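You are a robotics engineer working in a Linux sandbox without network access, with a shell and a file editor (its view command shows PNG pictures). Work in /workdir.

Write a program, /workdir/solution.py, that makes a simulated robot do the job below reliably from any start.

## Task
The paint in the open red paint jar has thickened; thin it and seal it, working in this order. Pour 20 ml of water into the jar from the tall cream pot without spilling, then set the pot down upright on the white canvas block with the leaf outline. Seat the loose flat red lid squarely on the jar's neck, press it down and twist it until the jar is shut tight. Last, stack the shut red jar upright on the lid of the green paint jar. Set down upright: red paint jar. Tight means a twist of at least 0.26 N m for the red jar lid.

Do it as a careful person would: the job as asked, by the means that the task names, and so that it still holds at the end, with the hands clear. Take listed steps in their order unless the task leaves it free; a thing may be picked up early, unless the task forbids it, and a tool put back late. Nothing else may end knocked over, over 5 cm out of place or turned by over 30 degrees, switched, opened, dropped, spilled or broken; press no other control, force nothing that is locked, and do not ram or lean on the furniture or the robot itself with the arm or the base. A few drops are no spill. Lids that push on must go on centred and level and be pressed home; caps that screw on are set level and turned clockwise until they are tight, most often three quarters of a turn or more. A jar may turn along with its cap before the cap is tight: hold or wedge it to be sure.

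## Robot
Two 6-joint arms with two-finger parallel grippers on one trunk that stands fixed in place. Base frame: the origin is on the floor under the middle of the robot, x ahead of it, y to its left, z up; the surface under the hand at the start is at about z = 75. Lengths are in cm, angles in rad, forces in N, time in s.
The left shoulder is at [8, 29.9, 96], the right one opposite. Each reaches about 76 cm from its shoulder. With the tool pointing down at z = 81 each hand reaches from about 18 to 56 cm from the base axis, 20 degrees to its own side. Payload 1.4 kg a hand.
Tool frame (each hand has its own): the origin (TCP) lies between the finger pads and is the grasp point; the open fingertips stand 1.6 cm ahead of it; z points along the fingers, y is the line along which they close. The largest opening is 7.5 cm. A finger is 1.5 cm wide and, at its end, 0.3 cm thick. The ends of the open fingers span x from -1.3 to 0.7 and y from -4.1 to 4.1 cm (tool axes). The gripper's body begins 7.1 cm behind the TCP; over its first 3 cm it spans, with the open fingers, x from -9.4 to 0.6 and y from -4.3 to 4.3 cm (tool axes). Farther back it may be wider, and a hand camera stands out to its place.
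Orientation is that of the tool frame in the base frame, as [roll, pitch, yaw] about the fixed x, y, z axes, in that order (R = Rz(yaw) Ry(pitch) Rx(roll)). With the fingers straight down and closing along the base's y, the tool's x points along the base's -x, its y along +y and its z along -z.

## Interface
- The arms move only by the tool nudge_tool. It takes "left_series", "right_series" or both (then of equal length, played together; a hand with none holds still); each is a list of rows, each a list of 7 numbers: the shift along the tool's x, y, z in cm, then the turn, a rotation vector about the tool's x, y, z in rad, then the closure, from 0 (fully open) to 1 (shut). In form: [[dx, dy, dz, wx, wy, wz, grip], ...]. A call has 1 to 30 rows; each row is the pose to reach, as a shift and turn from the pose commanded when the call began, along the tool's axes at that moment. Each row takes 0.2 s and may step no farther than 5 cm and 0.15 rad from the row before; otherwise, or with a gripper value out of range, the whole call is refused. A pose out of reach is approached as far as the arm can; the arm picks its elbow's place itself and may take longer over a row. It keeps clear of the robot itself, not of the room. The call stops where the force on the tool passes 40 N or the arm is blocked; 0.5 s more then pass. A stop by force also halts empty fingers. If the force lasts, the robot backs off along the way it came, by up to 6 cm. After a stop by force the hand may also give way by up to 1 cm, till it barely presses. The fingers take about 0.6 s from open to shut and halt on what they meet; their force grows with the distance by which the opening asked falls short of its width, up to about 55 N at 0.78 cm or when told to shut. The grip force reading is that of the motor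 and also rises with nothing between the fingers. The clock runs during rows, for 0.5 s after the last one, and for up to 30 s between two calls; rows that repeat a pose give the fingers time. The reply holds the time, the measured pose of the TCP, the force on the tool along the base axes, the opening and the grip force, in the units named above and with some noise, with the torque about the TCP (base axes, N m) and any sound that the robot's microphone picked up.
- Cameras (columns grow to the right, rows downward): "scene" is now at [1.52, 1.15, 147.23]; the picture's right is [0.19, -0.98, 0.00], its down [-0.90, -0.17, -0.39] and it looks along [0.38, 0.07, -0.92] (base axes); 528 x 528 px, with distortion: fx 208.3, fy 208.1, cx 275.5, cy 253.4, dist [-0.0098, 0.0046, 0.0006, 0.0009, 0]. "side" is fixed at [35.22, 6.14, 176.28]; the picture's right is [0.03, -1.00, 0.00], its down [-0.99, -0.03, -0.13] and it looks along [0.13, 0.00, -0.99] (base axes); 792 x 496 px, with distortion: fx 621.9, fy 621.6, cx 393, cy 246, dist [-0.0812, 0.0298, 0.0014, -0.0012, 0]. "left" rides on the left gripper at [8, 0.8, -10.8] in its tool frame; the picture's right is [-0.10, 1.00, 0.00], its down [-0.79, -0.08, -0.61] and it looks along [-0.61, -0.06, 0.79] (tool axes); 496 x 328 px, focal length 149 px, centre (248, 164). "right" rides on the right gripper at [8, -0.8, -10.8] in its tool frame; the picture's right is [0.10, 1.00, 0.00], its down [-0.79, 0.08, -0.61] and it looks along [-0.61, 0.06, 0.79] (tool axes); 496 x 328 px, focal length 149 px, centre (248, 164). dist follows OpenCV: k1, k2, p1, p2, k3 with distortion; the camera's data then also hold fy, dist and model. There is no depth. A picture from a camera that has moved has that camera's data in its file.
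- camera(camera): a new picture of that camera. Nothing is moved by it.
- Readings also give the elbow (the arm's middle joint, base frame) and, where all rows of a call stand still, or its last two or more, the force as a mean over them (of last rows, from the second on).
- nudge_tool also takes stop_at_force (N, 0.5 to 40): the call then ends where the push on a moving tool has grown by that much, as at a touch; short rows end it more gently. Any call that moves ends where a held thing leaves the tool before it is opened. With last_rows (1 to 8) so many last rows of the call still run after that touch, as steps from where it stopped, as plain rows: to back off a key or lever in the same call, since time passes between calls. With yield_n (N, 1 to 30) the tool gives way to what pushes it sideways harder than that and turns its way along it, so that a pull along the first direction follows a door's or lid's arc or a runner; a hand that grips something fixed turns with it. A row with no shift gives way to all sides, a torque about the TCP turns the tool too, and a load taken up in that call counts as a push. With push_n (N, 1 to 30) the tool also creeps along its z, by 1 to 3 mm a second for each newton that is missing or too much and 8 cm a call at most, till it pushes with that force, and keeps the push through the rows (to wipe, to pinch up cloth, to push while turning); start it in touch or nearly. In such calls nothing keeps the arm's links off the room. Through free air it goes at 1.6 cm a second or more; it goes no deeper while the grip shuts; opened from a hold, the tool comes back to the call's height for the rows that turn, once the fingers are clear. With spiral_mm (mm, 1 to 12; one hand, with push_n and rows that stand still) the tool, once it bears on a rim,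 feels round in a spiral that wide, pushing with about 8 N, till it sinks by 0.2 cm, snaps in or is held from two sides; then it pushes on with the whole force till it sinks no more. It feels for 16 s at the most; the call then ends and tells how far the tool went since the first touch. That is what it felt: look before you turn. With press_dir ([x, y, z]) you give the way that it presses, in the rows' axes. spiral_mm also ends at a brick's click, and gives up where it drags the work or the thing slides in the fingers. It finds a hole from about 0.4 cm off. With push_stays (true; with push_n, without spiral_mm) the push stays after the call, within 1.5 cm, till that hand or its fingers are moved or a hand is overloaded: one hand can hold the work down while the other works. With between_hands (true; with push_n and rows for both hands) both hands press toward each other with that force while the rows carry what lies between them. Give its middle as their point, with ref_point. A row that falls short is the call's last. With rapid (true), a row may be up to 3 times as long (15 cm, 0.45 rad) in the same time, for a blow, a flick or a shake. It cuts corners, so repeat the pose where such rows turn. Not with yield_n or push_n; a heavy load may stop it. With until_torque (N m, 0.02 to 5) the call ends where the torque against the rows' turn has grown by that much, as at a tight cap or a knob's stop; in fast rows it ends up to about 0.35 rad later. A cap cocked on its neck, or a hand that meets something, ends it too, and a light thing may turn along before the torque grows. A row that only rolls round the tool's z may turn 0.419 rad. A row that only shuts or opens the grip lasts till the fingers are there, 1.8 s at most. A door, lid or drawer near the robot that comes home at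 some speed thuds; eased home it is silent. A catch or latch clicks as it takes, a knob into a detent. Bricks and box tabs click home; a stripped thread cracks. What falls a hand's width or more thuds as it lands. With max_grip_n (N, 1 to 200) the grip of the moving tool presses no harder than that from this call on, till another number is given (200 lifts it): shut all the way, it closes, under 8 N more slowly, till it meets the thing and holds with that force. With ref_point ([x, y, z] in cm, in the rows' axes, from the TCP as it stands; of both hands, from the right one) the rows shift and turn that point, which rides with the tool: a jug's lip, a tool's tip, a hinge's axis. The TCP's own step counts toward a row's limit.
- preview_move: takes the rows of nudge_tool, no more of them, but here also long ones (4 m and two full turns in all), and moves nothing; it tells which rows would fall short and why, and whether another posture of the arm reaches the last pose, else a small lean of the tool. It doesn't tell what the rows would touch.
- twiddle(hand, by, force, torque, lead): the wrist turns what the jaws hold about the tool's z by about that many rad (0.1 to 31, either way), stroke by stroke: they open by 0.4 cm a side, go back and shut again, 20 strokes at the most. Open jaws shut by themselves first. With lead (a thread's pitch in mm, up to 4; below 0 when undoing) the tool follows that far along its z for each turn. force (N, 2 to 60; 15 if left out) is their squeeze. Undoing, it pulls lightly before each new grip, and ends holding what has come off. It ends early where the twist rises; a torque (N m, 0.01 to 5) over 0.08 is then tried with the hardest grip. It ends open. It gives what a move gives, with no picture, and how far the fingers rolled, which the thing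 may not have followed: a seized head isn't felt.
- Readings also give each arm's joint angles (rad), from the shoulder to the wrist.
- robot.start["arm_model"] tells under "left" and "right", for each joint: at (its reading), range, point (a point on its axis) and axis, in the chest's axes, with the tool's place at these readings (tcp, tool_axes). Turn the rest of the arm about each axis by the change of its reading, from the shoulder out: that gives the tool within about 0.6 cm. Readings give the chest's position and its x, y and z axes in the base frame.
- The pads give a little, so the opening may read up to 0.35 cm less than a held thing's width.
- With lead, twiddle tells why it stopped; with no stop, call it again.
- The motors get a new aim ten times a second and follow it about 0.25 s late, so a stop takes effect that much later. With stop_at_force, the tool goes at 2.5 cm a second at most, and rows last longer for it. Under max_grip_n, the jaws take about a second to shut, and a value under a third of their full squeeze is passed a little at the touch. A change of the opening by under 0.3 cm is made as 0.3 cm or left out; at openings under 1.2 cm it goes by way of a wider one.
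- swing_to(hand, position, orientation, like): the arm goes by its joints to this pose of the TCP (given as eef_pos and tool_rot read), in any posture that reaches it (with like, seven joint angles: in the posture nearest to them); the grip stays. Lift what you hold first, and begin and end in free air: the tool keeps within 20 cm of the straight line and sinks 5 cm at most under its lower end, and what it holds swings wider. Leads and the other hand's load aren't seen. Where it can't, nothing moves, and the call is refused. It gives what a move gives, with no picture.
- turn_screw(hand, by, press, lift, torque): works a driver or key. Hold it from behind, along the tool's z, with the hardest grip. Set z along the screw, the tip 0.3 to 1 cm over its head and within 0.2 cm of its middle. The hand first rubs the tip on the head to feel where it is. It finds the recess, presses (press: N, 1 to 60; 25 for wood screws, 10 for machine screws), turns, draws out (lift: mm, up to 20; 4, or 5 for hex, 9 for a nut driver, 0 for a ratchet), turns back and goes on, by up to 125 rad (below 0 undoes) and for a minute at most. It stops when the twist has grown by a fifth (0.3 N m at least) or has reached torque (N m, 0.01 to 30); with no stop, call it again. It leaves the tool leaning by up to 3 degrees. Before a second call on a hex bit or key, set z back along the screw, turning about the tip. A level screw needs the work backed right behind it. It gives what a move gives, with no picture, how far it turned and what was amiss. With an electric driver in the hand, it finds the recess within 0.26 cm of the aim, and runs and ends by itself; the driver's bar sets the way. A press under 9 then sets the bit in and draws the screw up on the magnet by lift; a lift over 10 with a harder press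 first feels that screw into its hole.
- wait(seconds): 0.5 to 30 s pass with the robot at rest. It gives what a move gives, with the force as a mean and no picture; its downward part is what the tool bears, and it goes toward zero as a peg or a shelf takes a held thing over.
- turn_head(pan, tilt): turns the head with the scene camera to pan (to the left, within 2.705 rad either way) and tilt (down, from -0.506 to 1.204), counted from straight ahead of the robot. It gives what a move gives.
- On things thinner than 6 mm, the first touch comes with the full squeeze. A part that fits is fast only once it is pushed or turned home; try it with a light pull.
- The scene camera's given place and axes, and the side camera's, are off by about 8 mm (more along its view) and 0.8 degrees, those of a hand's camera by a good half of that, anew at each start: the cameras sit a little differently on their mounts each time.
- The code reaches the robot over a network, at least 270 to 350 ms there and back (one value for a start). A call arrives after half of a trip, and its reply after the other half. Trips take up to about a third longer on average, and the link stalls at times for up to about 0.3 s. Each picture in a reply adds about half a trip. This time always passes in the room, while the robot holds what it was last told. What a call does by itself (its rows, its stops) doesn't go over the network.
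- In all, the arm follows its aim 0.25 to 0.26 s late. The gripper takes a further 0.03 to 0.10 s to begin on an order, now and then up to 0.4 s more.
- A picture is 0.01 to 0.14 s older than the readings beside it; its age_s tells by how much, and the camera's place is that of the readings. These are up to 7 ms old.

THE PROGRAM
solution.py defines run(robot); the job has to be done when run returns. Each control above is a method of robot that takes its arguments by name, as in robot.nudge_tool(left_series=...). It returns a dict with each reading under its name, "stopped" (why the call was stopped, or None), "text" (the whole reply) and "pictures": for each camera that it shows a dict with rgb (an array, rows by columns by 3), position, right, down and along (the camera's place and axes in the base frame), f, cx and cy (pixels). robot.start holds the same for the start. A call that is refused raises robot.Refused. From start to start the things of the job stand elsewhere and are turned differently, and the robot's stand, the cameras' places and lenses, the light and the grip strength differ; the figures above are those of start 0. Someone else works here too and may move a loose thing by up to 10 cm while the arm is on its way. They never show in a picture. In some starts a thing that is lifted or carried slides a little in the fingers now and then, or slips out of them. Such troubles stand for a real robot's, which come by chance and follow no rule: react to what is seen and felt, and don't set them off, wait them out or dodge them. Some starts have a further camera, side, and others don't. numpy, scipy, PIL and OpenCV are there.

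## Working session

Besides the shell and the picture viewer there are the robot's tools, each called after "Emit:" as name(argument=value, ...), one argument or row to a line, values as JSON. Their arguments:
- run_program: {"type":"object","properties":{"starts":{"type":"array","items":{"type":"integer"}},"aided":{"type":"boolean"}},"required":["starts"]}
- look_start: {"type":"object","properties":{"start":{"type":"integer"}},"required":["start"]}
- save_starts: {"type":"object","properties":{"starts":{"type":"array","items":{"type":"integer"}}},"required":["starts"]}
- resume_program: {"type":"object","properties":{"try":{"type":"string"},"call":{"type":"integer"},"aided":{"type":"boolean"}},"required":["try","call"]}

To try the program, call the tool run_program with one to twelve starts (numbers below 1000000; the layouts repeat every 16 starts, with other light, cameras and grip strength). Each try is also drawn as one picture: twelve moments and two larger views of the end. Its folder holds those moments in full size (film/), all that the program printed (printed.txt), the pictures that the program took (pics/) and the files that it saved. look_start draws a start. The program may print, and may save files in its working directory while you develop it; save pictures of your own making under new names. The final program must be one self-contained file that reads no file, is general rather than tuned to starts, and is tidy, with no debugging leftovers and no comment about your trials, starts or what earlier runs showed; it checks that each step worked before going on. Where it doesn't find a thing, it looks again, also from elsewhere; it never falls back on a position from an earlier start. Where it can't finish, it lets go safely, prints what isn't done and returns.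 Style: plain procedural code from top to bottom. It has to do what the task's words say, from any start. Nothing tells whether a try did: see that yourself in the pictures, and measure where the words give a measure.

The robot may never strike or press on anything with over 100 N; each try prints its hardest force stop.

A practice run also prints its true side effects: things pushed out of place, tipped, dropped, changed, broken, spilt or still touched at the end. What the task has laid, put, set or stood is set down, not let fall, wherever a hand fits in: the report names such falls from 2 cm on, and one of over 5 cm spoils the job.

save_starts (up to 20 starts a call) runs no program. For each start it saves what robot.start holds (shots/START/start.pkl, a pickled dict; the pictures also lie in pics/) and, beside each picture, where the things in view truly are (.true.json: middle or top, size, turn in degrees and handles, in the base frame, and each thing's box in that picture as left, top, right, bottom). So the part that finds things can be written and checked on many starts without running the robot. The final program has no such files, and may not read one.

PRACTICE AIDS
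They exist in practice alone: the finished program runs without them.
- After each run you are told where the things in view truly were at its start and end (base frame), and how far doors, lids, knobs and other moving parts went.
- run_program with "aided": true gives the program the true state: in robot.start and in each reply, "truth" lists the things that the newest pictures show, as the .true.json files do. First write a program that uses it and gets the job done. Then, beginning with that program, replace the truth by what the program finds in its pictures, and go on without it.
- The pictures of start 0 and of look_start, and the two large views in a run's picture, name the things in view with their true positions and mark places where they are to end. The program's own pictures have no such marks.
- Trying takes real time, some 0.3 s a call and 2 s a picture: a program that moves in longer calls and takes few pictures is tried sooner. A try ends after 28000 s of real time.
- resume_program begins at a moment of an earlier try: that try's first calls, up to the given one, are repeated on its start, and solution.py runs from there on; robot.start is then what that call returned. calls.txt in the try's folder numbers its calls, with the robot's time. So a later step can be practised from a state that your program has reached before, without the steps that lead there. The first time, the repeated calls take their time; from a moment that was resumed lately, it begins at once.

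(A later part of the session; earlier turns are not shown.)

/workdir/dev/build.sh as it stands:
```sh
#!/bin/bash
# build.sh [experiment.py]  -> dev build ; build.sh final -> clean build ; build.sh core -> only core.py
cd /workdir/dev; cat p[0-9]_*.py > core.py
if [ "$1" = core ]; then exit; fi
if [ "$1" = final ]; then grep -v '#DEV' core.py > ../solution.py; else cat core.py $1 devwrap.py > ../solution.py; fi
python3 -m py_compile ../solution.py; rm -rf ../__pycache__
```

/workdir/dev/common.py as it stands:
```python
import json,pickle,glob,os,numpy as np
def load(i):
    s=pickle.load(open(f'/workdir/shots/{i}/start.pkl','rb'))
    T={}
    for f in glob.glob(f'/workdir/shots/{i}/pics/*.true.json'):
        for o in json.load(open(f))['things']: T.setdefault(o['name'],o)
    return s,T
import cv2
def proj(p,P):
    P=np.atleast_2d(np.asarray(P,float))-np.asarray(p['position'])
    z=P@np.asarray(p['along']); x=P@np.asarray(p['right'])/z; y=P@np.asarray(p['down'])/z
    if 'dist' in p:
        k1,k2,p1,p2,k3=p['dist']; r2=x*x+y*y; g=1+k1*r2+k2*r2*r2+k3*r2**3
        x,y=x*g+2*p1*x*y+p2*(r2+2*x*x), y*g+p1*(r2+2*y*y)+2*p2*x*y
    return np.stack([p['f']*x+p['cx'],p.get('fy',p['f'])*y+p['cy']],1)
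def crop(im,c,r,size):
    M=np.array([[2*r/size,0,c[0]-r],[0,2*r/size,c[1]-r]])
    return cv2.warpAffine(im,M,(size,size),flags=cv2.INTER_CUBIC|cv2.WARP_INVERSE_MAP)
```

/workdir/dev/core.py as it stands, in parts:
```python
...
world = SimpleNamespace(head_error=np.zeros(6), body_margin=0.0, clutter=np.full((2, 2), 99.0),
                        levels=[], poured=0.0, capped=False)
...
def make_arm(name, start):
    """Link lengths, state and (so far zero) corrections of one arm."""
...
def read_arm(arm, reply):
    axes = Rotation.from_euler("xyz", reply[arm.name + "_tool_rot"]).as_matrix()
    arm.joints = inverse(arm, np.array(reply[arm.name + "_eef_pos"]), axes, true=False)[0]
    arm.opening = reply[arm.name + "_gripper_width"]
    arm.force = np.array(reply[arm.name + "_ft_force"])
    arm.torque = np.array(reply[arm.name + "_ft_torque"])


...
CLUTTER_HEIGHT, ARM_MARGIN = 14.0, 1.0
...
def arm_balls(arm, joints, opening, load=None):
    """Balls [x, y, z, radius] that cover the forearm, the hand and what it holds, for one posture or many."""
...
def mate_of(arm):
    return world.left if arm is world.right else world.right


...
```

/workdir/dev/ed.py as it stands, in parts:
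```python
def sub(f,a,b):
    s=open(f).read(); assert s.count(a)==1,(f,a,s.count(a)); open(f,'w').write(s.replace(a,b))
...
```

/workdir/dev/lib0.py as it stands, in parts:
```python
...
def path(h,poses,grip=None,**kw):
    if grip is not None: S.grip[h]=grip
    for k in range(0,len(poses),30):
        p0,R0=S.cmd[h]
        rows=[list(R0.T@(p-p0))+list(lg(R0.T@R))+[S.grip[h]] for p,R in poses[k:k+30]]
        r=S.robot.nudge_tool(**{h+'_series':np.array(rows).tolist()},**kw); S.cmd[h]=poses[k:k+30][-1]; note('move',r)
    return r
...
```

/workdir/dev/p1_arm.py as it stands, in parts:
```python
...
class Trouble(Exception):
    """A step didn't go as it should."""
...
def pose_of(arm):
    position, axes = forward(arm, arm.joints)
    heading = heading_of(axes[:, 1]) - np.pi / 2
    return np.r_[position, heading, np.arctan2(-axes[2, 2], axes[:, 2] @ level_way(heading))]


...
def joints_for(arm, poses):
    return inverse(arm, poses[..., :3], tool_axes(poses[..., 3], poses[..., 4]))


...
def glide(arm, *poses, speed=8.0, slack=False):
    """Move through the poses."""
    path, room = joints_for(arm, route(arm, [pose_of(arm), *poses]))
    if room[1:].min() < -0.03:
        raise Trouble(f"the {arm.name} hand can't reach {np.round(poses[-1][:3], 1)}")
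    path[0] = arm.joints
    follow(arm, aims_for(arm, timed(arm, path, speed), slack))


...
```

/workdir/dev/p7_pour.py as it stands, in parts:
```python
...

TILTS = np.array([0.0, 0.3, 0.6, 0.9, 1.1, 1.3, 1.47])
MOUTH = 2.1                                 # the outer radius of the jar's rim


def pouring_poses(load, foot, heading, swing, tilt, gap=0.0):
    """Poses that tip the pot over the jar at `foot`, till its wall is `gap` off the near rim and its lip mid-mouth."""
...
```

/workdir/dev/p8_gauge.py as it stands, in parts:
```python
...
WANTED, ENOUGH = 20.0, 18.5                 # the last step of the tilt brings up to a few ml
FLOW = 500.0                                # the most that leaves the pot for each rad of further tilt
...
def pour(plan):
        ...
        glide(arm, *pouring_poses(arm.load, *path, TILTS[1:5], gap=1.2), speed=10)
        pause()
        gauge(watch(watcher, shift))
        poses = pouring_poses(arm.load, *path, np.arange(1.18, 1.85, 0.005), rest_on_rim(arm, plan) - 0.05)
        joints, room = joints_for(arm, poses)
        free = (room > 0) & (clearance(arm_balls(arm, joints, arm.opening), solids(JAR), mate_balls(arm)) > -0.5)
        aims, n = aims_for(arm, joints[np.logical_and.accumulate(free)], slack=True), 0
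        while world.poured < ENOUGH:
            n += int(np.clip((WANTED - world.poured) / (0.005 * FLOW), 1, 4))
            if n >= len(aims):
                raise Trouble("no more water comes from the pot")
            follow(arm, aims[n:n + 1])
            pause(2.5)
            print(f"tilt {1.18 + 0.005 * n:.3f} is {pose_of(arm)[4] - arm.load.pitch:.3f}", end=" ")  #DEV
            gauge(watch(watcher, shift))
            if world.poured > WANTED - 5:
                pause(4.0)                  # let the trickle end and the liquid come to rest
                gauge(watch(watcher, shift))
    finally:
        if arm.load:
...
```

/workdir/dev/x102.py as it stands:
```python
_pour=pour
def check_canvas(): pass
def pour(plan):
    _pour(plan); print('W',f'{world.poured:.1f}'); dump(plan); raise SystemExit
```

```bash
cd /workdir/dev && cat > t110.py <<'E'
import pickle,numpy as np
np.set_printoptions(precision=3,suppress=True,linewidth=220)
D=pickle.load(open('/workdir/runs/079_start629/log.pkl','rb'))
for k in list(range(118,183,3))+[180,181,182]:
    r=D['log'][k-1]['reply']
    if isinstance(r,tuple): print(k,r); continue
    print(k,D['log'][k-1]['name'][:4],'L',np.array(r['left_joint angles']),np.array(r['left_eef_pos']),np.array(r['left_ft_force']),'R',np.array(r['right_eef_pos']),np.array(r['right_ft_force']))
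print(D['start']['arm_model']['left']['range'])
for k in (141,144,147,177,180,181,182): print(k, D['log'][k-1]['reply']['text'][:200].replace('\n',' | '))
E
python3 t110.py; ls ../runs/079_start629/film
```

```text
118 nudg L [ 0.429  0.672  0.     1.56   0.979  1.689 -1.136] [43.   19.57 83.09] [-4.4  3.1 -2.1] R [56.29 12.83 81.91] [-4.5 -2.7  1.2]
121 wait L [ 0.445  0.689  0.     1.536  1.007  1.721 -1.122] [42.93 19.46 83.24] [-2.5  1.9 -3.3] R [56.25 12.83 81.91] [-5.3 -1.9  0.8]
124 wait L [ 0.452  0.7    0.     1.522  1.026  1.735 -1.112] [42.87 19.47 83.31] [-3.8  3.1 -1.9] R [56.19 12.83 81.63] [2.6 1.2 0. ]
127 wait L [ 0.457  0.705  0.     1.517  1.03   1.751 -1.101] [42.89 19.5  83.34] [-3.7  2.7 -1.9] R [56.2  12.83 81.6 ] [ 1.2  1.5 -0.2]
130 wait L [ 0.464  0.719  0.     1.494  1.052  1.768 -1.094] [42.92 19.42 83.44] [-4.   3.1 -2.5] R [56.17 12.83 81.58] [1.7 0.6 1.1]
133 wait L [ 0.471  0.726  0.     1.487  1.059  1.784 -1.086] [42.88 19.4  83.48] [-4.8  2.6 -1.9] R [56.16 12.84 81.55] [0.6 0.3 0.7]
136 wait L [ 0.482  0.744  0.     1.464  1.082  1.808 -1.073] [42.98 19.33 83.59] [-3.7  3.9 -2.8] R [56.13 12.85 81.53] [ 1.2  0.8 -0.4]
139 wait L [ 0.487  0.75   0.     1.456  1.091  1.82  -1.063] [42.95 19.31 83.64] [-3.4  3.5 -1.8] R [56.11 12.85 81.51] [ 1.1  0.2 -0.5]
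142 wait L [ 0.492  0.757  0.     1.449  1.1    1.831 -1.058] [42.96 19.27 83.67] [-2.   2.7 -1.7] R [56.1  12.86 81.49] [0.5 0.2 0.3]
145 wait L [ 0.492  0.757  0.     1.447  1.1    1.831 -1.058] [42.96 19.26 83.68] [-2.1  2.  -1.9] R [56.08 12.84 81.5 ] [1.1 0.8 1.3]
148 wait L [ 0.492  0.757  0.     1.447  1.1    1.831 -1.058] [42.97 19.25 83.68] [-1.2  1.5 -1.7] R [56.07 12.84 81.48] [1.5 0.  0.2]
151 wait L [ 0.492  0.757  0.     1.447  1.1    1.831 -1.058] [42.97 19.24 83.68] [-2.2  2.6 -1.9] R [56.06 12.84 81.47] [ 0.5 -0.2  0. ]
154 wait L [ 0.492  0.757  0.     1.447  1.1    1.833 -1.058] [42.97 19.23 83.68] [-1.7  2.  -1.5] R [56.05 12.84 81.46] [-0.1 -0.7  0.4]
157 wait L [ 0.492  0.757  0.     1.447  1.1    1.833 -1.058] [42.97 19.23 83.68] [-2.4  1.5 -2. ] R [56.04 12.85 81.45] [ 0.2  0.8 -0.3]
160 wait L [ 0.494  0.757  0.     1.445  1.101  1.833 -1.058] [42.98 19.22 83.68] [-1.1  2.5 -2.1] R [56.03 12.86 81.42] [-0.4  0.   1.2]
163 wait L [ 0.494  0.759  0.     1.445  1.101  1.833 -1.058] [42.98 19.22 83.69] [-1.5  1.3 -0.7] R [56.02 12.86 81.41] [ 0.  -0.6  0.7]
166 wait L [ 0.494  0.759  0.     1.445  1.101  1.833 -1.058] [42.98 19.21 83.68] [-1.1  0.8 -1.8] R [56.01 12.86 81.4 ] [0.3 0.  1. ]
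169 wait L [ 0.494  0.759  0.     1.445  1.101  1.833 -1.058] [42.98 19.21 83.68] [-0.6  0.6 -1.9] R [56.01 12.86 81.39] [ 0.1 -0.2 -0.6]
172 wait L [ 0.494  0.759  0.     1.445  1.101  1.833 -1.058] [42.98 19.21 83.68] [-1.7  2.2 -1.3] R [56.   12.87 81.39] [-0.3  0.  -0.1]
175 wait L [ 0.494  0.759  0.     1.445  1.101  1.834 -1.058] [42.98 19.2  83.68] [-1.   0.9 -2.4] R [56.   12.87 81.38] [-1.4 -0.1  0.5]
178 wait L [ 0.494  0.759  0.     1.445  1.101  1.834 -1.058] [42.98 19.2  83.68] [-1.5  1.2 -2.8] R [55.99 12.87 81.37] [-0.5  0.1  0.5]
181 nudg L [-0.185  0.873  0.     1.621  1.279  0.433 -2.016] [40.63 22.8  81.45] [-2.7 -0.5  4. ] R [55.58  5.93 84.45] [ 5.2  3.2 -0.5]
180 nudg L [-0.185  0.873  0.     1.621  1.279  0.435 -2.016] [40.62 22.82 81.45] [-3.7 -0.5  5.5] R [55.99 12.87 81.37] [-0.1  0.1 -0.1]
181 nudg L [-0.185  0.873  0.     1.621  1.279  0.433 -2.016] [40.63 22.8  81.45] [-2.7 -0.5  4. ] R [55.58  5.93 84.45] [ 5.2  3.2 -0.5]
182 nudg L [-0.183  0.873  0.     1.621  1.281  0.431 -2.016] [40.63 22.78 81.45] [-1.4  0.   4.4] R [ 21.55 -44.08  98.19] [ 0.2  1.  -3.3]
[[-2.58309, 3.01942], [-1.53589, 2.05949], [0.0, 0.0], [0.03491, 3.05433], [-1.53589, 1.53589], [0.03491, 3.10669], [-2.05949, 2.05949]]
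141 time_s: 290.3 | left_eef_pos: [42.95, 19.27, 83.68] | left_tool_rot: [-3.124, -0.304, 1.569] | left_ft_force: [-0.3, 1.5, -1.6] | left_ft_torque: [-0.17, 0.01, -0.01] | left_gripper_width: 6.83 | left_gripper_for
144 time_s: 295.2 | left_eef_pos: [42.96, 19.27, 83.67] | left_tool_rot: [-3.124, -0.305, 1.567] | left_ft_force: [-1.9, 1.9, -2.0] | left_ft_torque: [-0.18, -0.02, 0.0] | left_gripper_width: 6.83 | left_gripper_forc
147 time_s: 300.1 | left_eef_pos: [42.96, 19.26, 83.68] | left_tool_rot: [-3.124, -0.305, 1.567] | left_ft_force: [-1.8, 1.7, -1.5] | left_ft_torque: [-0.17, -0.02, 0.01] | left_gripper_width: 6.83 | left_gripper_for
177 time_s: 349.0 | left_eef_pos: [42.98, 19.2, 83.68] | left_tool_rot: [-3.126, -0.309, 1.567] | left_ft_force: [-1.1, -0.2, -1.3] | left_ft_torque: [-0.18, -0.02, 0.0] | left_gripper_width: 6.83 | left_gripper_forc
180 time_s: 357.7 | left_eef_pos: [40.62, 22.82, 81.45] | left_tool_rot: [-2.573, 1.156, 2.098] | left_ft_force: [-3.7, -0.5, 5.5] | left_ft_torque: [0.22, -0.04, 0.01] | left_gripper_width: 6.86 | left_gripper_force
181 time_s: 360.7 | left_eef_pos: [40.63, 22.8, 81.45] | left_tool_rot: [-2.573, 1.157, 2.099] | left_ft_force: [-2.7, -0.5, 4.0] | left_ft_torque: [0.29, -0.09, -0.04] | left_gripper_width: 6.83 | left_gripper_force
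182 time_s: 366.4 | left_eef_pos: [40.63, 22.78, 81.45] | left_tool_rot: [-2.569, 1.157, 2.101] | left_ft_force: [-1.4, 0.0, 4.4] | left_ft_torque: [0.25, -0.07, -0.02] | left_gripper_width: 6.83 | left_gripper_force
00_0s.png
01_22s.png
02_39s.png
03_65s.png
04_87s.png
05_114s.png
06_133s.png
07_169s.png
08_205s.png
09_259s.png
10_304s.png
11_367s.png
```

```bash
cd /workdir/dev && cat > t110.py <<'E'
import pickle,numpy as np
np.set_printoptions(precision=3,suppress=True,linewidth=220)
D=pickle.load(open('/workdir/runs/079_start629/log.pkl','rb'))
for k in (138,141,144,147,177,180): 
    e=D['log'][k-1]; r=e['reply']
    print(k, [l for l in r['text'].split('\n') if not l.startswith(('left_','right_','chest','head','truth'))][:8], r['stopped'])
    print('   ', np.array(e['kw']['left_series'])[-1], len(e['kw']['left_series']))
print([k for k in r])
E
python3 t110.py | cut -c1-900
```

```text
138 ['time_s: 285.2', "left joints allow a turn about the tool's z of: [0.873, -0.349]"] None
    [-0.009 -0.009 -0.084  0.     0.021  0.     0.153] 1
141 ['time_s: 290.3', "left joints allow a turn about the tool's z of: [0.873, 0.0]"] None
    [-0.009 -0.009 -0.084  0.     0.021  0.     0.153] 1
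144 ['time_s: 295.2', "left joints allow a turn about the tool's z of: [0.873, 0.0]"] None
    [-0.009 -0.008 -0.084  0.     0.021  0.     0.153] 1
147 ['time_s: 300.1', "left joints allow a turn about the tool's z of: [0.873, 0.0]"] None
    [-0.01  -0.008 -0.085  0.     0.021  0.001  0.153] 1
177 ['time_s: 349.0', "left joints allow a turn about the tool's z of: [0.873, 0.0]"] None
    [-0.012 -0.002 -0.088  0.     0.021  0.001  0.153] 1
180 ['time_s: 357.7', "left joints allow a turn about the tool's z of: [0.0, -4.189]"] None
    [ 1.543 -2.712  4.462  0.231 -1.557 -0.1    0.153] 20
['stopped', 'text', 'time_s', 'left_eef_pos', 'left_tool_rot', 'left_ft_force', 'left_ft_torque', 'left_gripper_width', 'left_gripper_force', 'left_joint angles', 'left_elbow', 'right_eef_pos', 'right_tool_rot', 'right_ft_force', 'right_ft_torque', 'right_gripper_width', 'right_gripper_force', 'right_joint angles', 'right_elbow', "left joints allow a turn about the tool's z of", 'chest position', 'chest axes', 'head pan, tilt', 'truth', 'pictures']
```

View /workdir/runs/079_start629/film/10_304s.png

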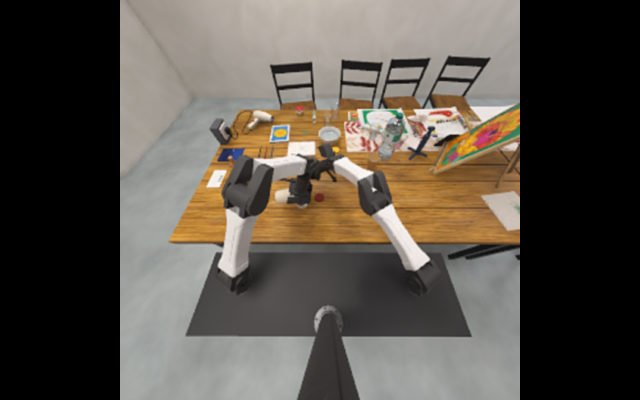

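```bash
cd /workdir/dev && ./build.sh core >/dev/null; cat off.py | head -50; cat sim.py; ls ../runs | grep -E "^0(6[2-9]|7)" | tr '\n' ' '
```

```text
# offline helpers
import core,pickle,os,numpy as np,cv2
from core import *
from common import crop
np.set_printoptions(precision=2,suppress=True,linewidth=200)
def setup(run,ncal=15,cache=True):
    D=pickle.load(open(f'/workdir/runs/{run}/log.pkl','rb'))
    world.head_error=np.zeros(6); world.left,world.right=world.arms=[make_arm(n,D['start']) for n in('left','right')]
    V=[]; T={o['name']:o for o in D['start'].get('truth',[])}
    for k,e in enumerate(D['log']):
        if e['name']!='camera' and not isinstance(e['reply'],tuple) and 'left_eef_pos' in e['reply'] and k+1<len(D['log']) and D['log'][k+1]['name']=='camera':
            for a in world.arms: read_arm(a,e['reply'])
        if e['name']=='camera':
            v=make_view(e['kw']['camera'],e['reply']['pictures'][e['kw']['camera']]); v.call=k+1
            T=dict(T); T.update({o['name']:o for o in e['reply'].get('truth',[])}); v.truth=T; V.append(v)
    f=f'/workdir/dev/cache/{run}.pkl'; os.makedirs('/workdir/dev/cache',exist_ok=True)
    if cache and os.path.exists(f): e=pickle.load(open(f,'rb')); apply_errors(e[:26],[]); world.head_error=e[26:32]
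    else:
        H=[v for v in V if v.arm][:14]; calibrate(H); align_head([v for v in V if not v.arm and v.call>H[-1].call][0],H)
        pickle.dump(np.r_[np.concatenate([np.r_[a.offsets,a.sag,a.mount[0]-a.read_mount[0],turn_vector(a.mount[1]@a.read_mount[1].T)] for a in world.arms]),world.head_error],open(f,'wb'))
    for v in V: place_view(v)
    return D,V,T
def save(rows,name='m.png'):
    rows=[np.hstack(r) for r in rows]; w=max(r.shape[1] for r in rows)
    cv2.imwrite('/workdir/dev/'+name,np.vstack([cv2.copyMakeBorder(r,0,0,0,w-r.shape[1],0) for r in rows])[:,:,::-1])
def zoom(v,P,r,size,pts=(),im=None):
    c=project(v,np.asarray(P,float)) if len(P)==3 else np.array(P); out=crop(v.rgb if im is None else im,c,r,size)
    for Q,col in pts:
        for u in project(v,np.asarray(Q,float)).reshape(-1,2): cv2.circle(out,tuple(np.round((u-c+r)*size/(2*r)).astype(int).tolist()),1,col,-1)
    return out
def circ(c,r,z,n=40): return at_height(c,z)+r*level_way(np.arange(n)*2*np.pi/n)
# kinematic stand-in for the robot: finds planning dead ends.  sim.py layout[:seed] ...
import sys,time,types,builtins,traceback
import core,fake
from core import *
from scipy import ndimage
np.set_printoptions(precision=1,suppress=True,linewidth=200)
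OUT=[]; TRUE={}; ST=types.SimpleNamespace()
def quiet(*a,**k):
    s=' '.join(map(str,a))
    if VERB or not s.startswith(('sight','set down','level','pot shift','tilt','touch','lid in','twisted','meeting','turned','the lid is t','poured','stacked','pot on','wood','plan ','gap ')): OUT.append(s)
VERB='-v' in sys.argv
core.print=quiet
core.aims_for=lambda arm,path,slack=False:np.array(path)
def follow(arm,path):
    path=np.array(path); ST.rows+=len(path)
    if len(path)>2:
        g=clearance(arm_balls(arm,path,arm.opening),trunk(),mate_balls(arm)).min()
        if g<ST.worst: ST.worst=g
    arm.joints=arm.aim=path[-1]
    if arm.load:
        t=arm.load.thing; h=pose_of(arm)[3]
        if t is JAR: TRUE['yaw']+=wrapped(h-ST.h[arm.name])
        TRUE[t.name]=at_height(carried_foot(arm),75)
    ST.h[arm.name]=pose_of(arm)[3]
def set_jaws(arm,o): arm.opening=o; arm.closure=1-o/7.5
def grip(arm,w):
    set_jaws(arm,w-.15); OUT.append(f'  grip {arm.name[0]} {w} p{pose_of(arm)[4]:.2f} at {pose_of(arm)[:2]}') if VERB else 0; ST.grips+=1; return True
def look(c): a=getattr(world,c); return types.SimpleNamespace(joints=a.joints,position=np.zeros(3))
def locate(v,t,guess,reach=2.5,yaw=0,screens=()):
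    if t is LID and held(LID): return guess,1
    return at_height(TRUE[t.name]+ST.rng.normal(0,.25,3),guess[2]),1-abs(yaw-TRUE['cyaw'])*(t is CANVAS)
def survey(things):
    for a in world.arms: park(a)
    for t in things: t.foot=TRUE[t.name]+ST.rng.normal(0,.3,3)*(1,1,0)
def gauge(v): world.poured=20*(pose_of(held(POT))[4]-held(POT).load.pitch>1.4 or world.poured>0)
core.rest_on_rim=lambda arm,plan:-.3
def touch_down(arm,pose): glide(arm,pose); ST.t+=1; return carried_foot(arm)-.7*(ST.t>1)*UP
_twist=twist
def twist(c,f,h):
    glide(c,placing_pose(c.load,f,h-1.4)); ST.tw+=1; return .8*(ST.tw>1)
def wake_up(): pass
for k,f in dict(follow=follow,set_jaws=set_jaws,grip=grip,look=look,locate=locate,survey=survey,gauge=gauge,touch_down=touch_down,twist=twist,wake_up=wake_up,
    pause=lambda s=0:0,bare_side_fits=lambda v,f:5*AROUND@level_way(TRUE['yaw']+ST.rng.normal(0,.12)),check_still_there=lambda *a:0,may_show_leaf=lambda *a:True,
    jar_shift=lambda v:np.zeros(3),pot_drop=lambda a:0,find_mouth=lambda a:JAR.foot+6*UP).items(): setattr(core,k,f)
def warp(chart,R,c,d,fill):
    P=(chart_points()-c-d)@R+c
    return ndimage.map_coordinates(chart,np.moveaxis((P[...,:2]-CHART_CORNER)/CELL,-1,0),order=1,mode='nearest')
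def one(n,seed):
    rng=ST.rng=np.random.default_rng(seed*16+(n if isinstance(n,int) else int(n.split("start")[1]))); OUT.clear(); ST.worst=9; ST.rows=ST.t=ST.tw=ST.grips=0
    set_capped(False); world.poured=0; world.clutter=np.full((2,2),99.); world.body_margin=0
    if isinstance(n,str): fake.real(n); n=int(n.split('start')[1])
    else: fake.layout(n); fake.charts(n); fake.layout(n)
    for t in THINGS: t.doubts=[]
    if seed:
        big=seed>=100
        d=rng.normal(0,1,3)*(1,1,0)*((2.5,4,0) if big else .9); R=about(2,rng.normal(0,.15 if big else .02)); c=np.array([40,0,0.])
        world.table,world.clutter,world.bare=[warp(ch,R,c,d,0) for ch in (world.table,world.clutter,world.bare)]
        for t in THINGS: t.foot=(t.foot-c)@R.T+c+d
        if big:
            JAR.yaw=rng.uniform(-3,3); CANVAS.yaw=rng.uniform(-3,3)
            for t in (LID,JAR,POT,CANVAS):
                for _ in range(30):
                    f=t.foot+rng.uniform(-6,6,3)*(1,1,0)*(rng.random()<.6); rim=f+outline(t.radius,t.half,t.yaw)[0]+.5*UP
                    if min(gap_to(b,rim).min() for b in solids(t))>2 and map_value(world.table,rim).min()>1.5 and map_value(world.clutter,rim).min()>1.5: t.foot=f; break
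    TRUE.update({t.name:t.foot.copy() for t in THINGS},yaw=JAR.yaw,cyaw=CANVAS.yaw); ST.h={a.name:pose_of(a)[3] for a in world.arms}
    start=' '.join(f'{t.name[-3:]}{t.foot[:2]}' for t in THINGS)
    t0=time.time()
    try: core.make_arm=lambda n,s:getattr(world,n); run(types.SimpleNamespace(Refused=ZeroDivisionError,start=0))
    except Exception: OUT.append(traceback.format_exc())
    o=[s for i,s in enumerate(OUT) if s not in OUT[:i] or VERB]
    print(f'{n}:{seed} {time.time()-t0:.0f}s grips {ST.grips} gap {ST.worst:.1f}',('\n' if VERB else ' | ').join(s[:90] if 'Trace' not in s else s for s in o),start if o!=['done'] else '',flush=True)
if __name__=='__main__':
    for a in sys.argv[1:]:
        if a[0]!='-':
            n,_,s=a.partition(':')
            for k in (range(16) if n=='a' else [n if '_' in n else int(n)]): one(k,int(s or 0))
062_start620 062_start621 062_start622 062_start623 062_start624 062_start625 062_start628 062_start629 062_start631 062_start632 062_start633 062_start634 063_start716 063_start717 063_start718 063_start719 063_start720 063_start721 063_start722 063_start723 063_start724 063_start725 063_start726 063_start727 064_start631 065_start633 066_start633 067_start633 068_start633 069_start633 070_start633 071_start725 072_start725 073_start725 074_start631 075_start633 076_start631 077_start631 078_start620 078_start621 078_start622 078_start623 078_start624 078_start625 078_start628 078_start629 078_start632 078_start634 079_start620 079_start621 079_start622 079_start625 079_start628 079_start629 079_start631 079_start632 079_start633 079_start634 
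```

```bash
cd /workdir/dev && cat > t111.py <<'E'
import sys,glob,os,re
from off import *
for run in sorted(os.path.basename(os.path.dirname(p)) for p in glob.glob('/workdir/runs/0[5-7]*/log.pkl')):
    f=f'/workdir/runs/{run}/debug.txt'
    if not os.path.exists(f): continue
    txt=open(f).read(); m=re.findall(r'#(\d+) tilt ([\d.]+) is ([\d.]+)',txt)
    if not m or int(run[:3]) not in (56,57,58,59,60,62,79): continue
    D=pickle.load(open(f'/workdir/runs/{run}/log.pkl','rb'))
    world.left,world.right=world.arms=[make_arm(n,D['start']) for n in('left','right')]
    pl=re.findall(r'plan (\w+) p([\d.]+) .* True h (\S+) sw (\S+) side (\S+)',txt)[-1]
    A=getattr(world,pl[0]); B=mate_of(A); out=[]
    for k,c,t in m:
        r=D['log'][int(k)-1]['reply']
        for a in world.arms: read_arm(a,r)
        a,b=arm_balls(A,A.joints,A.opening),arm_balls(B,B.joints,B.opening)
        G=cdist(a[:,:3],b[:,:3])-a[:,3,None]-b[:,3]; i,j=np.unravel_index(G.argmin(),G.shape)
        out.append((G.min(),i-len(a) if i>6 else i,j-len(b) if j>6 else j,float(c)-float(t),float(t)))
    o=np.array(out); n=o[:,0].argmin()
    print(run,pl,'min gap %.2f balls %d %d at tilt %.2f'%(o[n,0],o[n,1],o[n,2],o[n,4]),'first gap %.2f'%o[0,0],'lag %.3f..%.3f'%(o[:,3].min(),o[:,3].max()), [key+str(r[key]) for key in r if 'allow' in key and 0])
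E
python3 t111.py
```

```text
057_start300 ('right', '0.7', '2.27', '0.4', '3.22') min gap 2.17 balls -24 -12 at tilt 1.33 first gap 2.27 lag -0.004..0.005 []
057_start301 ('left', '0.55', '-1.75', '0.0', '-0.80') min gap 2.35 balls 6 -18 at tilt 1.26 first gap 2.53 lag -0.005..0.004 []
057_start302 ('right', '0.55', '2.27', '0.4', '2.77') min gap 3.81 balls -22 -12 at tilt 1.42 first gap 4.71 lag -0.005..0.008 []
057_start303 ('right', '0.55', '2.27', '0.4', '2.77') min gap 2.63 balls -22 -12 at tilt 1.34 first gap 3.09 lag -0.002..0.004 []
057_start304 ('right', '0.55', '2.44', '0.4', '2.94') min gap 0.31 balls -22 -15 at tilt 1.35 first gap 1.00 lag -0.006..0.007 []
057_start305 ('left', '0.7', '-2.44', '-0.4', '-2.94') min gap 2.09 balls -21 -11 at tilt 1.40 first gap 2.85 lag -0.006..0.006 []
057_start306 ('right', '0.55', '2.44', '0.4', '1.49') min gap 3.81 balls -21 -17 at tilt 1.20 first gap 3.81 lag -0.004..0.004 []
057_start307 ('right', '0.55', '2.44', '0.4', '1.74') min gap 4.04 balls 6 -20 at tilt 1.39 first gap 4.48 lag 0.001..0.007 []
057_start308 ('right', '0.55', '2.27', '0.4', '1.77') min gap 4.59 balls 6 -20 at tilt 1.37 first gap 5.47 lag 0.000..0.007 []
057_start309 ('right', '0.7', '2.44', '0.4', '3.39') min gap 3.39 balls -22 -12 at tilt 1.23 first gap 3.47 lag 0.004..0.010 []
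057_start310 ('left', '0.7', '-1.57', '-0.8', '-2.52') min gap 6.20 balls 1 6 at tilt 1.40 first gap 7.50 lag -0.006..0.005 []
057_start312 ('left', '0.55', '-2.09', '-0.4', '-1.14') min gap 2.65 balls 6 -18 at tilt 1.36 first gap 3.98 lag -0.001..0.006 []
058_start100 ('right', '0.55', '2.27', '0.4', '1.32') min gap 5.04 balls 6 4 at tilt 1.39 first gap 6.79 lag 0.000..0.024 []
058_start101 ('left', '0.55', '-1.92', '-0.4', '-0.97') min gap 1.81 balls 6 -18 at tilt 1.34 first gap 2.46 lag -0.002..0.024 []
058_start102 ('left', '0.7', '-1.57', '-0.8', '-2.52') min gap 6.08 balls 1 6 at tilt 1.40 first gap 7.53 lag -0.007..0.015 []
058_start103 ('right', '0.7', '1.92', '0.4', '2.42') min gap 4.49 balls -22 -15 at tilt 1.33 first gap 4.85 lag -0.007..0.020 []
058_start104 ('left', '0.55', '-2.09', '-0.4', '-1.14') min gap 3.58 balls 6 -18 at tilt 1.37 first gap 5.08 lag -0.001..0.027 []
058_start105 ('right', '0.55', '2.09', '0.4', '3.04') min gap 0.77 balls 1 4 at tilt 1.46 first gap 2.30 lag -0.003..0.011 []
058_start107 ('right', '0.7', '2.62', '0.4', '1.92') min gap 2.77 balls 6 5 at tilt 1.57 first gap 4.49 lag -0.007..0.031 []
058_start98 ('right', '0.55', '2.44', '0.4', '1.49') min gap 3.82 balls -21 -17 at tilt 1.32 first gap 3.95 lag -0.002..0.026 []
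059_start400 ('right', '0.55', '2.44', '0.4', '2.94') min gap 0.40 balls -22 -12 at tilt 1.50 first gap 1.19 lag -0.004..0.006 []
059_start401 ('left', '0.7', '-2.44', '-0.4', '-2.94') min gap 2.22 balls -21 -11 at tilt 1.44 first gap 3.00 lag -0.012..0.001 []
059_start402 ('right', '0.55', '2.44', '0.4', '1.49') min gap 3.00 balls 6 4 at tilt 1.44 first gap 3.91 lag -0.002..0.007 []
059_start403 ('right', '0.7', '2.79', '0.8', '1.84') min gap 2.89 balls -23 -17 at tilt 1.31 first gap 2.92 lag -0.011..-0.001 []
059_start404 ('right', '0.55', '2.27', '0.4', '1.32') min gap 3.82 balls 6 4 at tilt 1.43 first gap 4.77 lag -0.002..0.004 []
059_start405 ('left', '0.55', '-1.75', '-0.4', '-1.05') min gap 3.96 balls 6 -18 at tilt 1.22 first gap 4.19 lag -0.002..0.002 []
059_start406 ('left', '0.7', '-1.57', '-0.8', '-2.52') min gap 5.16 balls 2 6 at tilt 1.43 first gap 5.17 lag -0.009..0.006 []
059_start411 ('right', '0.7', '2.62', '0.4', '1.92') min gap 4.28 balls 6 6 at tilt 1.44 first gap 4.80 lag -0.006..0.006 []
059_start412 ('right', '0.7', '2.27', '0.4', '3.22') min gap 2.77 balls -22 -12 at tilt 1.22 first gap 2.78 lag -0.013..0.000 []
059_start413 ('left', '0.55', '-1.75', '0.0', '-0.80') min gap 2.17 balls 6 4 at tilt 1.41 first gap 2.75 lag -0.004..0.006 []
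059_start414 ('right', '0.55', '2.27', '0.4', '3.22') min gap 4.74 balls 1 6 at tilt 1.41 first gap 4.97 lag -0.005..0.005 []
059_start415 ('right', '0.55', '2.44', '0.4', '1.94') min gap 1.51 balls 6 5 at tilt 1.52 first gap 5.92 lag -0.004..0.010 []
060_start496 ('right', '0.55', '2.44', '0.4', '3.39') min gap 2.64 balls -28 -18 at tilt 1.32 first gap 2.67 lag -0.002..0.006 []
060_start498 ('right', '0.55', '2.44', '0.4', '1.49') min gap 4.12 balls 6 4 at tilt 1.37 first gap 4.23 lag -0.001..0.005 []
060_start499 ('right', '0.55', '2.62', '0.4', '1.92') min gap 4.64 balls 6 -20 at tilt 1.38 first gap 5.15 lag -0.005..0.007 []
060_start500 ('right', '0.55', '1.92', '0.4', '0.97') min gap 5.16 balls 5 3 at tilt 1.60 first gap 6.09 lag -0.007..0.001 []
060_start503 ('right', '0.7', '1.92', '0.4', '2.42') min gap 5.09 balls -18 -12 at tilt 1.41 first gap 5.54 lag -0.004..0.003 []
060_start504 ('left', '0.55', '-2.09', '-0.4', '-1.59') min gap 3.12 balls 6 -18 at tilt 1.39 first gap 4.71 lag 0.000..0.007 []
060_start505 ('right', '0.55', '2.09', '0.4', '2.59') min gap 0.58 balls -18 -17 at tilt 1.46 first gap 2.93 lag -0.005..0.004 []
060_start506 ('right', '0.7', '2.44', '0.4', '1.49') min gap 3.56 balls 6 4 at tilt 1.41 first gap 3.91 lag -0.003..0.003 []
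060_start509 ('left', '0.55', '-1.75', '0.0', '-1.05') min gap 3.56 balls 6 -18 at tilt 1.39 first gap 4.80 lag -0.006..0.007 []
060_start511 ('right', '0.55', '2.44', '0.4', '3.14') min gap 3.08 balls -22 -12 at tilt 1.39 first gap 3.40 lag -0.006..0.006 []
060_start517 ('right', '0.55', '2.27', '0.4', '3.22') min gap 1.50 balls 1 6 at tilt 1.64 first gap 2.80 lag -0.004..0.008 []
062_start620 ('right', '0.7', '2.09', '0.4', '3.04') min gap 5.19 balls 0 6 at tilt 1.36 first gap 7.09 lag -0.001..0.010 []
062_start621 ('left', '0.55', '-1.75', '0.0', '-1.05') min gap 3.92 balls 6 -18 at tilt 1.37 first gap 5.23 lag -0.005..0.002 []
062_start622 ('right', '0.55', '2.27', '0.4', '2.97') min gap 3.85 balls -22 -12 at tilt 1.40 first gap 3.99 lag -0.003..0.006 []
062_start623 ('right', '0.55', '2.27', '0.4', '2.97') min gap 2.86 balls -22 -12 at tilt 1.33 first gap 3.07 lag 0.000..0.005 []
062_start624 ('right', '0.55', '2.44', '0.4', '3.39') min gap 2.38 balls -24 -15 at tilt 1.20 first gap 2.38 lag -0.003..0.006 []
062_start625 ('left', '0.7', '-2.44', '-0.4', '-3.14') min gap 2.58 balls -21 -11 at tilt 1.39 first gap 3.02 lag -0.010..0.001 []
062_start628 ('right', '0.55', '2.27', '0.4', '1.32') min gap 5.29 balls 6 4 at tilt 1.35 first gap 6.63 lag -0.003..0.005 []
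062_start629 ('right', '0.55', '2.27', '0.4', '3.22') min gap 2.01 balls 1 6 at tilt 1.55 first gap 2.84 lag -0.003..0.009 []
062_start631 ('right', '0.7', '1.92', '0.4', '2.62') min gap 5.62 balls -22 -12 at tilt 1.29 first gap 5.82 lag -0.004..0.007 []
062_start632 ('left', '0.55', '-2.09', '-0.4', '-1.59') min gap 3.14 balls 6 -18 at tilt 1.39 first gap 4.62 lag -0.003..0.006 []
062_start633 ('right', '0.55', '2.09', '0.4', '2.59') min gap 2.50 balls -22 -15 at tilt 1.38 first gap 3.07 lag -0.004..0.004 []
062_start634 ('right', '0.7', '2.44', '0.4', '1.49') min gap 3.21 balls 6 -20 at tilt 1.32 first gap 3.62 lag 0.000..0.008 []
079_start620 ('right', '0.7', '2.09', '0.4', '3.04') min gap 5.11 balls 0 6 at tilt 1.37 first gap 6.99 lag 0.003..0.008 []
079_start621 ('left', '0.55', '-1.75', '0.0', '-1.05') min gap 3.76 balls 6 -18 at tilt 1.36 first gap 5.01 lag -0.005..0.004 []
079_start622 ('right', '0.55', '2.27', '0.4', '2.77') min gap 5.31 balls -22 -15 at tilt 1.43 first gap 5.92 lag -0.004..0.007 []
079_start625 ('right', '0.7', '2.27', '0.4', '3.22') min gap 3.41 balls 1 6 at tilt 1.39 first gap 4.30 lag 0.000..0.008 []
079_start628 ('right', '0.55', '2.44', '0.8', '1.49') min gap 3.70 balls 6 4 at tilt 1.48 first gap 4.46 lag 0.000..0.008 []
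079_start629 ('left', '0.55', '-1.57', '0.0', '-0.87') min gap 1.34 balls 6 -18 at tilt 1.33 first gap 1.73 lag -0.004..0.245 []
079_start631 ('right', '0.7', '1.92', '0.4', '2.42') min gap 4.97 balls -18 -12 at tilt 1.44 first gap 5.54 lag -0.003..0.006 []
079_start632 ('left', '0.55', '-2.09', '-0.4', '-1.59') min gap 2.66 balls 6 -18 at tilt 1.41 first gap 4.58 lag -0.004..0.009 []
079_start633 ('right', '0.55', '2.09', '0.4', '2.59') min gap 2.48 balls -22 -15 at tilt 1.36 first gap 2.97 lag -0.003..0.005 []
079_start634 ('right', '0.7', '2.44', '0.4', '1.49') min gap 3.23 balls 6 -20 at tilt 1.30 first gap 3.67 lag -0.002..0.008 []
```

```bash
cd /workdir/dev && cat ed.py; mkdir -p bak/pre080 && cp p*.py bak/pre080/; (for s in 0 1 2 100 101; do python3 sim.py a:$s; done > s_old.txt 2>&1 &) ; sleep 1; grep -n "body_margin\|ARM_MARGIN" p*.py; cat p8_seal.py
```

```text
def sub(f,a,b):
    s=open(f).read(); assert s.count(a)==1,(f,a,s.count(a)); open(f,'w').write(s.replace(a,b))
def cut(f,a,b,new=''):
    s=open(f).read(); i=s.index(a); j=s.index(b,i); open(f,'w').write(s[:i]+new+s[j:])
p1_arm.py:25:world = SimpleNamespace(head_error=np.zeros(6), body_margin=0.0, clutter=np.full((2, 2), 99.0),
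p1_arm.py:236:            world.body_margin += 0.7
p4_plan.py:4:CLUTTER_HEIGHT, ARM_MARGIN = 14.0, 1.0
p4_plan.py:14:    margin = world.body_margin
p4_plan.py:71:    return arm_balls(mate, mate.joints, mate.opening, mate.load) + (0, 0, 0, ARM_MARGIN)
p7_pour.py:40:        others = arm_balls(pourer, joints_for(pourer, poses[n])[0], load.width, load) + (0, 0, 0, ARM_MARGIN)
p8_seal.py:120:                if find_way(holder, coming[n, -1], waiting + (0, 0, 0, ARM_MARGIN + 0.5)):


# ---------------------------------------------------------------- shutting the jar

SEAT = 4.9                                  # the height of the shut lid's lower edge over the jar's foot
STROKE = np.linspace(1.7, -1.7, 7)          # the hand's headings in a clockwise stroke, from the arm's bearing
TIGHT = 0.6                                 # N m to be read: the twist asked for, the wrists' friction and a reserve


def twist_merits(arm, feet):
    """Merits of making a whole stroke on the lid of the jar at each of `feet`."""
    headings = heading_of(feet - arm.base)[:, None] + STROKE
    return merits(arm, poses_at(feet[:, None] + 8 * UP, headings, np.pi / 2), solids(JAR, LID), LID.opening)


def take_lid():
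    """Take the lid from above, with a hand that can twist it on.  Lid and jar are moved first where that needs it."""
    load = lid_hold() if world.capped else make_load(LID, np.pi / 2, LID.grip)
    for _ in range(3):
        holds = {arm.name: handholds(arm, load, [load.thing.foot])[0] for arm in world.arms}
        arms = [arm for arm in nearest_arms(JAR.foot) if holds[arm.name].max() > 0]
        for arm in arms:
            if twist_merits(arm, JAR.foot[None])[0] > 1.1 and meeting(arm):
                pick_up(arm, load, HEADINGS[holds[arm.name].argmax()])
                return arm
        spots = [spot for arm in arms or nearest_arms(JAR.foot) for spot in work_spots(arm)
                 if twist_merits(arm, spot[None])[0] > 1.5]
        if spots:
            bring(JAR if arms else load.thing, spots[:20])
    raise Trouble("no hand reaches both the lid and the jar from above")


def touch_down(arm, pose):
    """Lower the held lid from just over a pose till it bears lightly.  Returns where its foot then is."""
    bear(arm, LID.weight)
    glide(arm, np.r_[pose_of(arm)[:2], pose[2] + 0.5, pose[3:]], moved(pose, up=0.5), speed=3)
    settle(arm, moved(pose, up=0.5), within=0.1, tries=2)
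    glide(arm, moved(pose, up=-0.1), speed=1.5)
    bear(arm, -4)
    print(f"touch {pose_of(arm)[:3] - pose[:3]}")  #DEV
    return carried_foot(arm)


def find_mouth(arm):
    """Where the jar's mouth is, from the red ring that shows beside the lid while that rests on the rim."""
    lid = solid(carried_foot(arm), LID.height, LID.radius)
    guess = at_height(JAR.foot, lid.foot[2] - JAR.height)
    foot, score = locate(look(arm.name), JAR, guess, reach=0.4, screens=[lid])
    print(f"mouth {foot - guess} off {lid.foot - foot} {score:.2f}")  #DEV
    return (foot if score > 0.1 else guess) + JAR.height * UP


def seat_lid(arm):
    """Rest the lid off-centre on the jar's rim, then set it down round the middle till it sinks over the neck."""
    heading = heading_of(JAR.foot - arm.base) + STROKE[0]
    for spread in (0.07, 0.1, 0.13, 0.07, 0.16):
        view = sight(arm, JAR, poses_at(JAR.foot, heading, np.pi / 2))
        position, axes = forward(arm, arm.joints)
        foot, score = locate(view, LID, carried_foot(arm), reach=1.0)
        print(f"lid in hand {arm.load.foot} {(foot - position) @ axes} {score:.2f}")  #DEV
        if score > 0.2:
            arm.load.foot = (foot - position) @ axes
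        beside = placing_pose(arm.load, JAR.foot + JAR.height * UP + 1.1 * level_way(heading), heading)
        travel(arm, moved(beside, up=2), CARRYING_SPEED)
        if abs(touch_down(arm, beside)[2] - JAR.foot[2] - JAR.height) < 0.9:
            mouth, drift = find_mouth(arm), np.zeros(3)
            for n in range(8):
                wanted = mouth + spread * np.sqrt(n) * level_way(2.4 * n)
                miss = touch_down(arm, placing_pose(arm.load, wanted - drift, heading)) - wanted
                if miss[2] < -0.4:
                    return
                drift += 0.4 * at_height(miss, 0)
        bear(arm, LID.weight)
        glide(arm, moved(pose_of(arm), up=2), speed=3)
    raise Trouble("the lid doesn't go down over the neck")


def screw_on(arm):
    """Press the seated lid and turn it most of the way down its thread; the hand then has the jar by its lid."""
    bear(arm, -8)
    JAR.foot = at_height(carried_foot(arm), TABLE)
    poses = placing_pose(arm.load, carried_foot(arm), heading_of(JAR.foot - arm.base) + STROKE)
    arm.load.foot = arm.load.foot + (0, 0, carried_foot(arm)[2] - TABLE - 0.3)
    arm.load.thing = JAR
    set_capped(True)
    glide(arm, *poses[1:], speed=15, slack=True)
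    print(f"twisted: {pose_of(arm) - poses[-1]} T {arm.torque} F {arm.force}")  #DEV
    bear(arm, 0)


def lid_hold():
    """The jar, held from above by its lid."""
    load = make_load(JAR, np.pi / 2, SEAT + LID.grip)
    load.width = 2 * LID.radius
    return load


def set_capped(capped):
    """With its lid on, the jar is one thing with it."""
    world.capped, LID.foot = capped, None
    JAR.height, JAR.rims = (SEAT + LID.height, [(LID.radius, SEAT + LID.height, SEAT, 1)]) if capped else (6.0, RING)


def meeting(capper):
    """Where to lift the jar by its lid, and a level pose in which the other hand can then take its body; or None."""
    holder, bodies = mate_of(capper), solids(JAR)
    shifts = np.stack(choices(np.arange(-18, 19, 3), np.arange(-18, 19, 3), (9.0, 10.5, 12.0)), 1)
    for foot in JAR.foot + shifts[np.argsort(length(shifts[:, :2]) + 4 * shifts[:, 2])]:
        holds = poses_at(foot + 1.7 * UP, HEADINGS, 0.1)
        twists = placing_pose(lid_hold(), foot, HEADINGS[:, None] + (0.8, 0.35, -0.1, -0.6))
        coming = np.stack([moved(holds, back=share * APPROACH) for share in (0, 0.5, 1)], 1)
        scores = np.minimum(merits(holder, coming, bodies, FULL_OPENING) + 0.3,
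                            merits(capper, twists, bodies, LID.opening))
        for n in np.argsort(-scores)[:(scores > 1.3).sum() * (map_value(world.table, foot[None])[0] > 6)]:
            others = arm_balls(capper, joints_for(capper, twists[n])[0], LID.opening).reshape(-1, 4)
            balls = arm_balls(holder, joints_for(holder, holds[n])[0], FULL_OPENING)
            gaps = cdist(balls[:, :3], others[:, :3]) - balls[:, 3:] - others[:, 3]
            if gaps[(balls[:, 3:] > 1.5) | (others[:, 3] > 1.5)].min() > 2:
                waiting = arm_balls(capper, joints_for(capper, twists[n, 0])[0], LID.opening, lid_hold())
                if find_way(holder, coming[n, -1], waiting + (0, 0, 0, ARM_MARGIN + 0.5)):
                    return foot, holds[n]
    return None


def twist(capper, foot, heading):
    """Turn the lid by one stroke while the other hand holds the jar.  Returns the twist that is read at its end."""
    holder, turned, torque = mate_of(capper), 0.0, 0.0
    while turned < 1.4 and torque < TIGHT:
        turned += 0.06 if torque > 0.25 else 0.14
        glide(capper, placing_pose(capper.load, foot, heading - turned), speed=4, slack=True)
        pause()
        torque = (capper.torque[2] - holder.torque[2]) / 2
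        print(f"turned {turned:.2f} twist {torque:.2f}") if torque > 0.2 or turned > 1.39 else 0  #DEV
    bear(capper, JAR.weight)
    return torque


def tighten(capper):
    """Lift the jar by its lid, hold its body with the other hand and twist till the lid is tight."""
    holder, place = mate_of(capper), meeting(capper)
    if not place:
        raise Trouble("the hands can't meet at the jar")
    foot, hold = place
    print(f"meeting {foot} {hold}")  #DEV
    first = placing_pose(capper.load, foot, hold[3] + 0.8)
    set_jaws(holder, FULL_OPENING)
    capper.weight = JAR.weight
    glide(capper, moved(pose_of(capper), up=CARRYING_HEIGHT), speed=3)
    travel(capper, first, CARRYING_SPEED)
    settle(capper, first)
    travel(holder, moved(hold, back=APPROACH))
    glide(holder, moved(hold, back=4.5), speed=5)
    settle(holder, moved(hold, back=4.5))
    glide(holder, hold, speed=4)
    for _ in range(6):
        settle(holder, hold, within=0.25)
        if not grip(holder, 2 * JAR.radius):
            if holder.opening < 2 * JAR.radius:
                set_capped(False)
                capper.load, capper.weight = make_load(LID, np.pi / 2, LID.grip), LID.weight
            raise Trouble(f"the {holder.name} hand missed the jar")
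        torque = twist(capper, foot, first[3])
        set_jaws(holder, FULL_OPENING)
        if torque >= TIGHT:
            print(f"the lid is tight: {torque:.2f} N m read")
            glide(holder, moved(pose_of(holder), back=APPROACH), speed=5)
            return park(holder)
        glide(capper, first, speed=12, slack=True)
        settle(capper, first)
    raise Trouble("the lid doesn't get tight")
```

```bash
cd /workdir/dev && python3 - <<'E'
from ed import *
sub('p1_arm.py',"if room[1:].min() < -0.03:","if room[1:].min() < min(0, room[0]) - 0.03:")
sub('p7_pour.py',"""TILTS = np.array([0.0, 0.3, 0.6, 0.9, 1.1, 1.3, 1.47])
""","""TILTS = np.array([0.0, 0.3, 0.6, 0.9, 1.1, 1.3, 1.47])
LAST_TILT = 1.6                             # about where the pot runs dry
""")
sub('p7_pour.py',"""        others = arm_balls(pourer, joints_for(pourer, poses[n])[0], load.width, load) + (0, 0, 0, ARM_MARGIN)
""","""        sweep = joints_for(pourer, pouring_poses(load, foot, headings[n], swings[n], np.r_[TILTS, LAST_TILT]))[0]
        others = arm_balls(pourer, sweep, load.width, load) + (0, 0, 0, ARM_MARGIN + 0.8 + world.body_margin)
""")
sub('p8_gauge.py',"""            n += int(np.clip((WANTED - world.poured) / (0.005 * FLOW), 1, 4))
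            if n >= len(aims):
                raise Trouble("no more water comes from the pot")
""","""            held_back = n > 0 and pose_of(arm)[4] < poses[n, 4] - 0.025
            n += int(np.clip((WANTED - world.poured) / (0.005 * FLOW), 1, 4))
            if held_back or n >= len(aims):
                arm.aim, world.body_margin = arm.joints + arm.droop, world.body_margin + 0.7
                raise Trouble("the pot can't be tipped any farther")
""")
E
while pgrep -f "sim.py" >/dev/null; do sleep 5; done; grep -vc " done $" s_old.txt; grep -v " done $" s_old.txt | cut -c1-250
```

```text
2
9:1 7s grips 7 gap -0.4 the right hand has no clear way to [37.5 11.3 86.4] | done lid[34.08 10.29] jar[52.95 22.44] pot[33.52 -2.1 ] jar[54.69  1.34] vas[ 36.5  -28.86]
12:101 1s grips 0 gap 9.0 the right hand can't get a look at the leaf canvas | not done: pouring 20 ml of water into the red jar; standing the pot on the leaf canvas; sh lid[34.81 -1.66] jar[51.82  2.08] pot[ 30.37 -19.29] jar[ 40.78 -23.32] vas[ 17.
```

```bash
cd /workdir/dev && ./build.sh core >/dev/null; (for s in 0 1 2; do python3 sim.py a:$s; done > s_new1.txt 2>&1 &) ; for s in 100 101; do python3 sim.py a:$s; done > s_new2.txt 2>&1; while pgrep -f "sim.py a" >/dev/null; do sleep 5; done; cat s_new1.txt s_new2.txt > s_new.txt; grep -v " done $" s_new.txt | cut -c1-250; paste <(cut -d' ' -f1-6 s_old.txt) <(cut -d' ' -f1-6 s_new.txt) | awk '{a+=$4;b+=$10; if($4!=$10||$10+0<0)print} END{print a,b}'
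```

```text
12:101 1s grips 0 gap 9.0 the right hand can't get a look at the leaf canvas | not done: pouring 20 ml of water into the red jar; standing the pot on the leaf canvas; sh lid[34.81 -1.66] jar[51.82  2.08] pot[ 30.37 -19.29] jar[ 40.78 -23.32] vas[ 17.
7:100 1s grips 5 gap -0.3	7:100 2s grips 6 gap -0.3
3:101 1s grips 5 gap -0.3	3:101 3s grips 6 gap -0.3
13:101 1s grips 5 gap -0.3	13:101 2s grips 6 gap -0.3
450 453
```

```bash
cd /workdir/dev && cat > x110.py <<'E'
REPLAY=('079_start629',143)
_pp=pouring_plan
def pouring_plan(*a):
    global ARM_MARGIN,LAST_TILT
    if len(world.robot.log)<142: ARM_MARGIN,LAST_TILT=0.2,1.47
    try: return _pp(*a)
    finally: ARM_MARGIN,LAST_TILT=1.0,1.6
E
cat x0.py x110.py > xx.py; ./build.sh xx.py; head -c 600 /dev/null; diff <(sed -n 1,5p x102.py) /dev/null | head -8
```

```text
1,4d0
< _pour=pour
< def check_canvas(): pass
< def pour(plan):
<     _pour(plan); print('W',f'{world.poured:.1f}'); dump(plan); raise SystemExit
```

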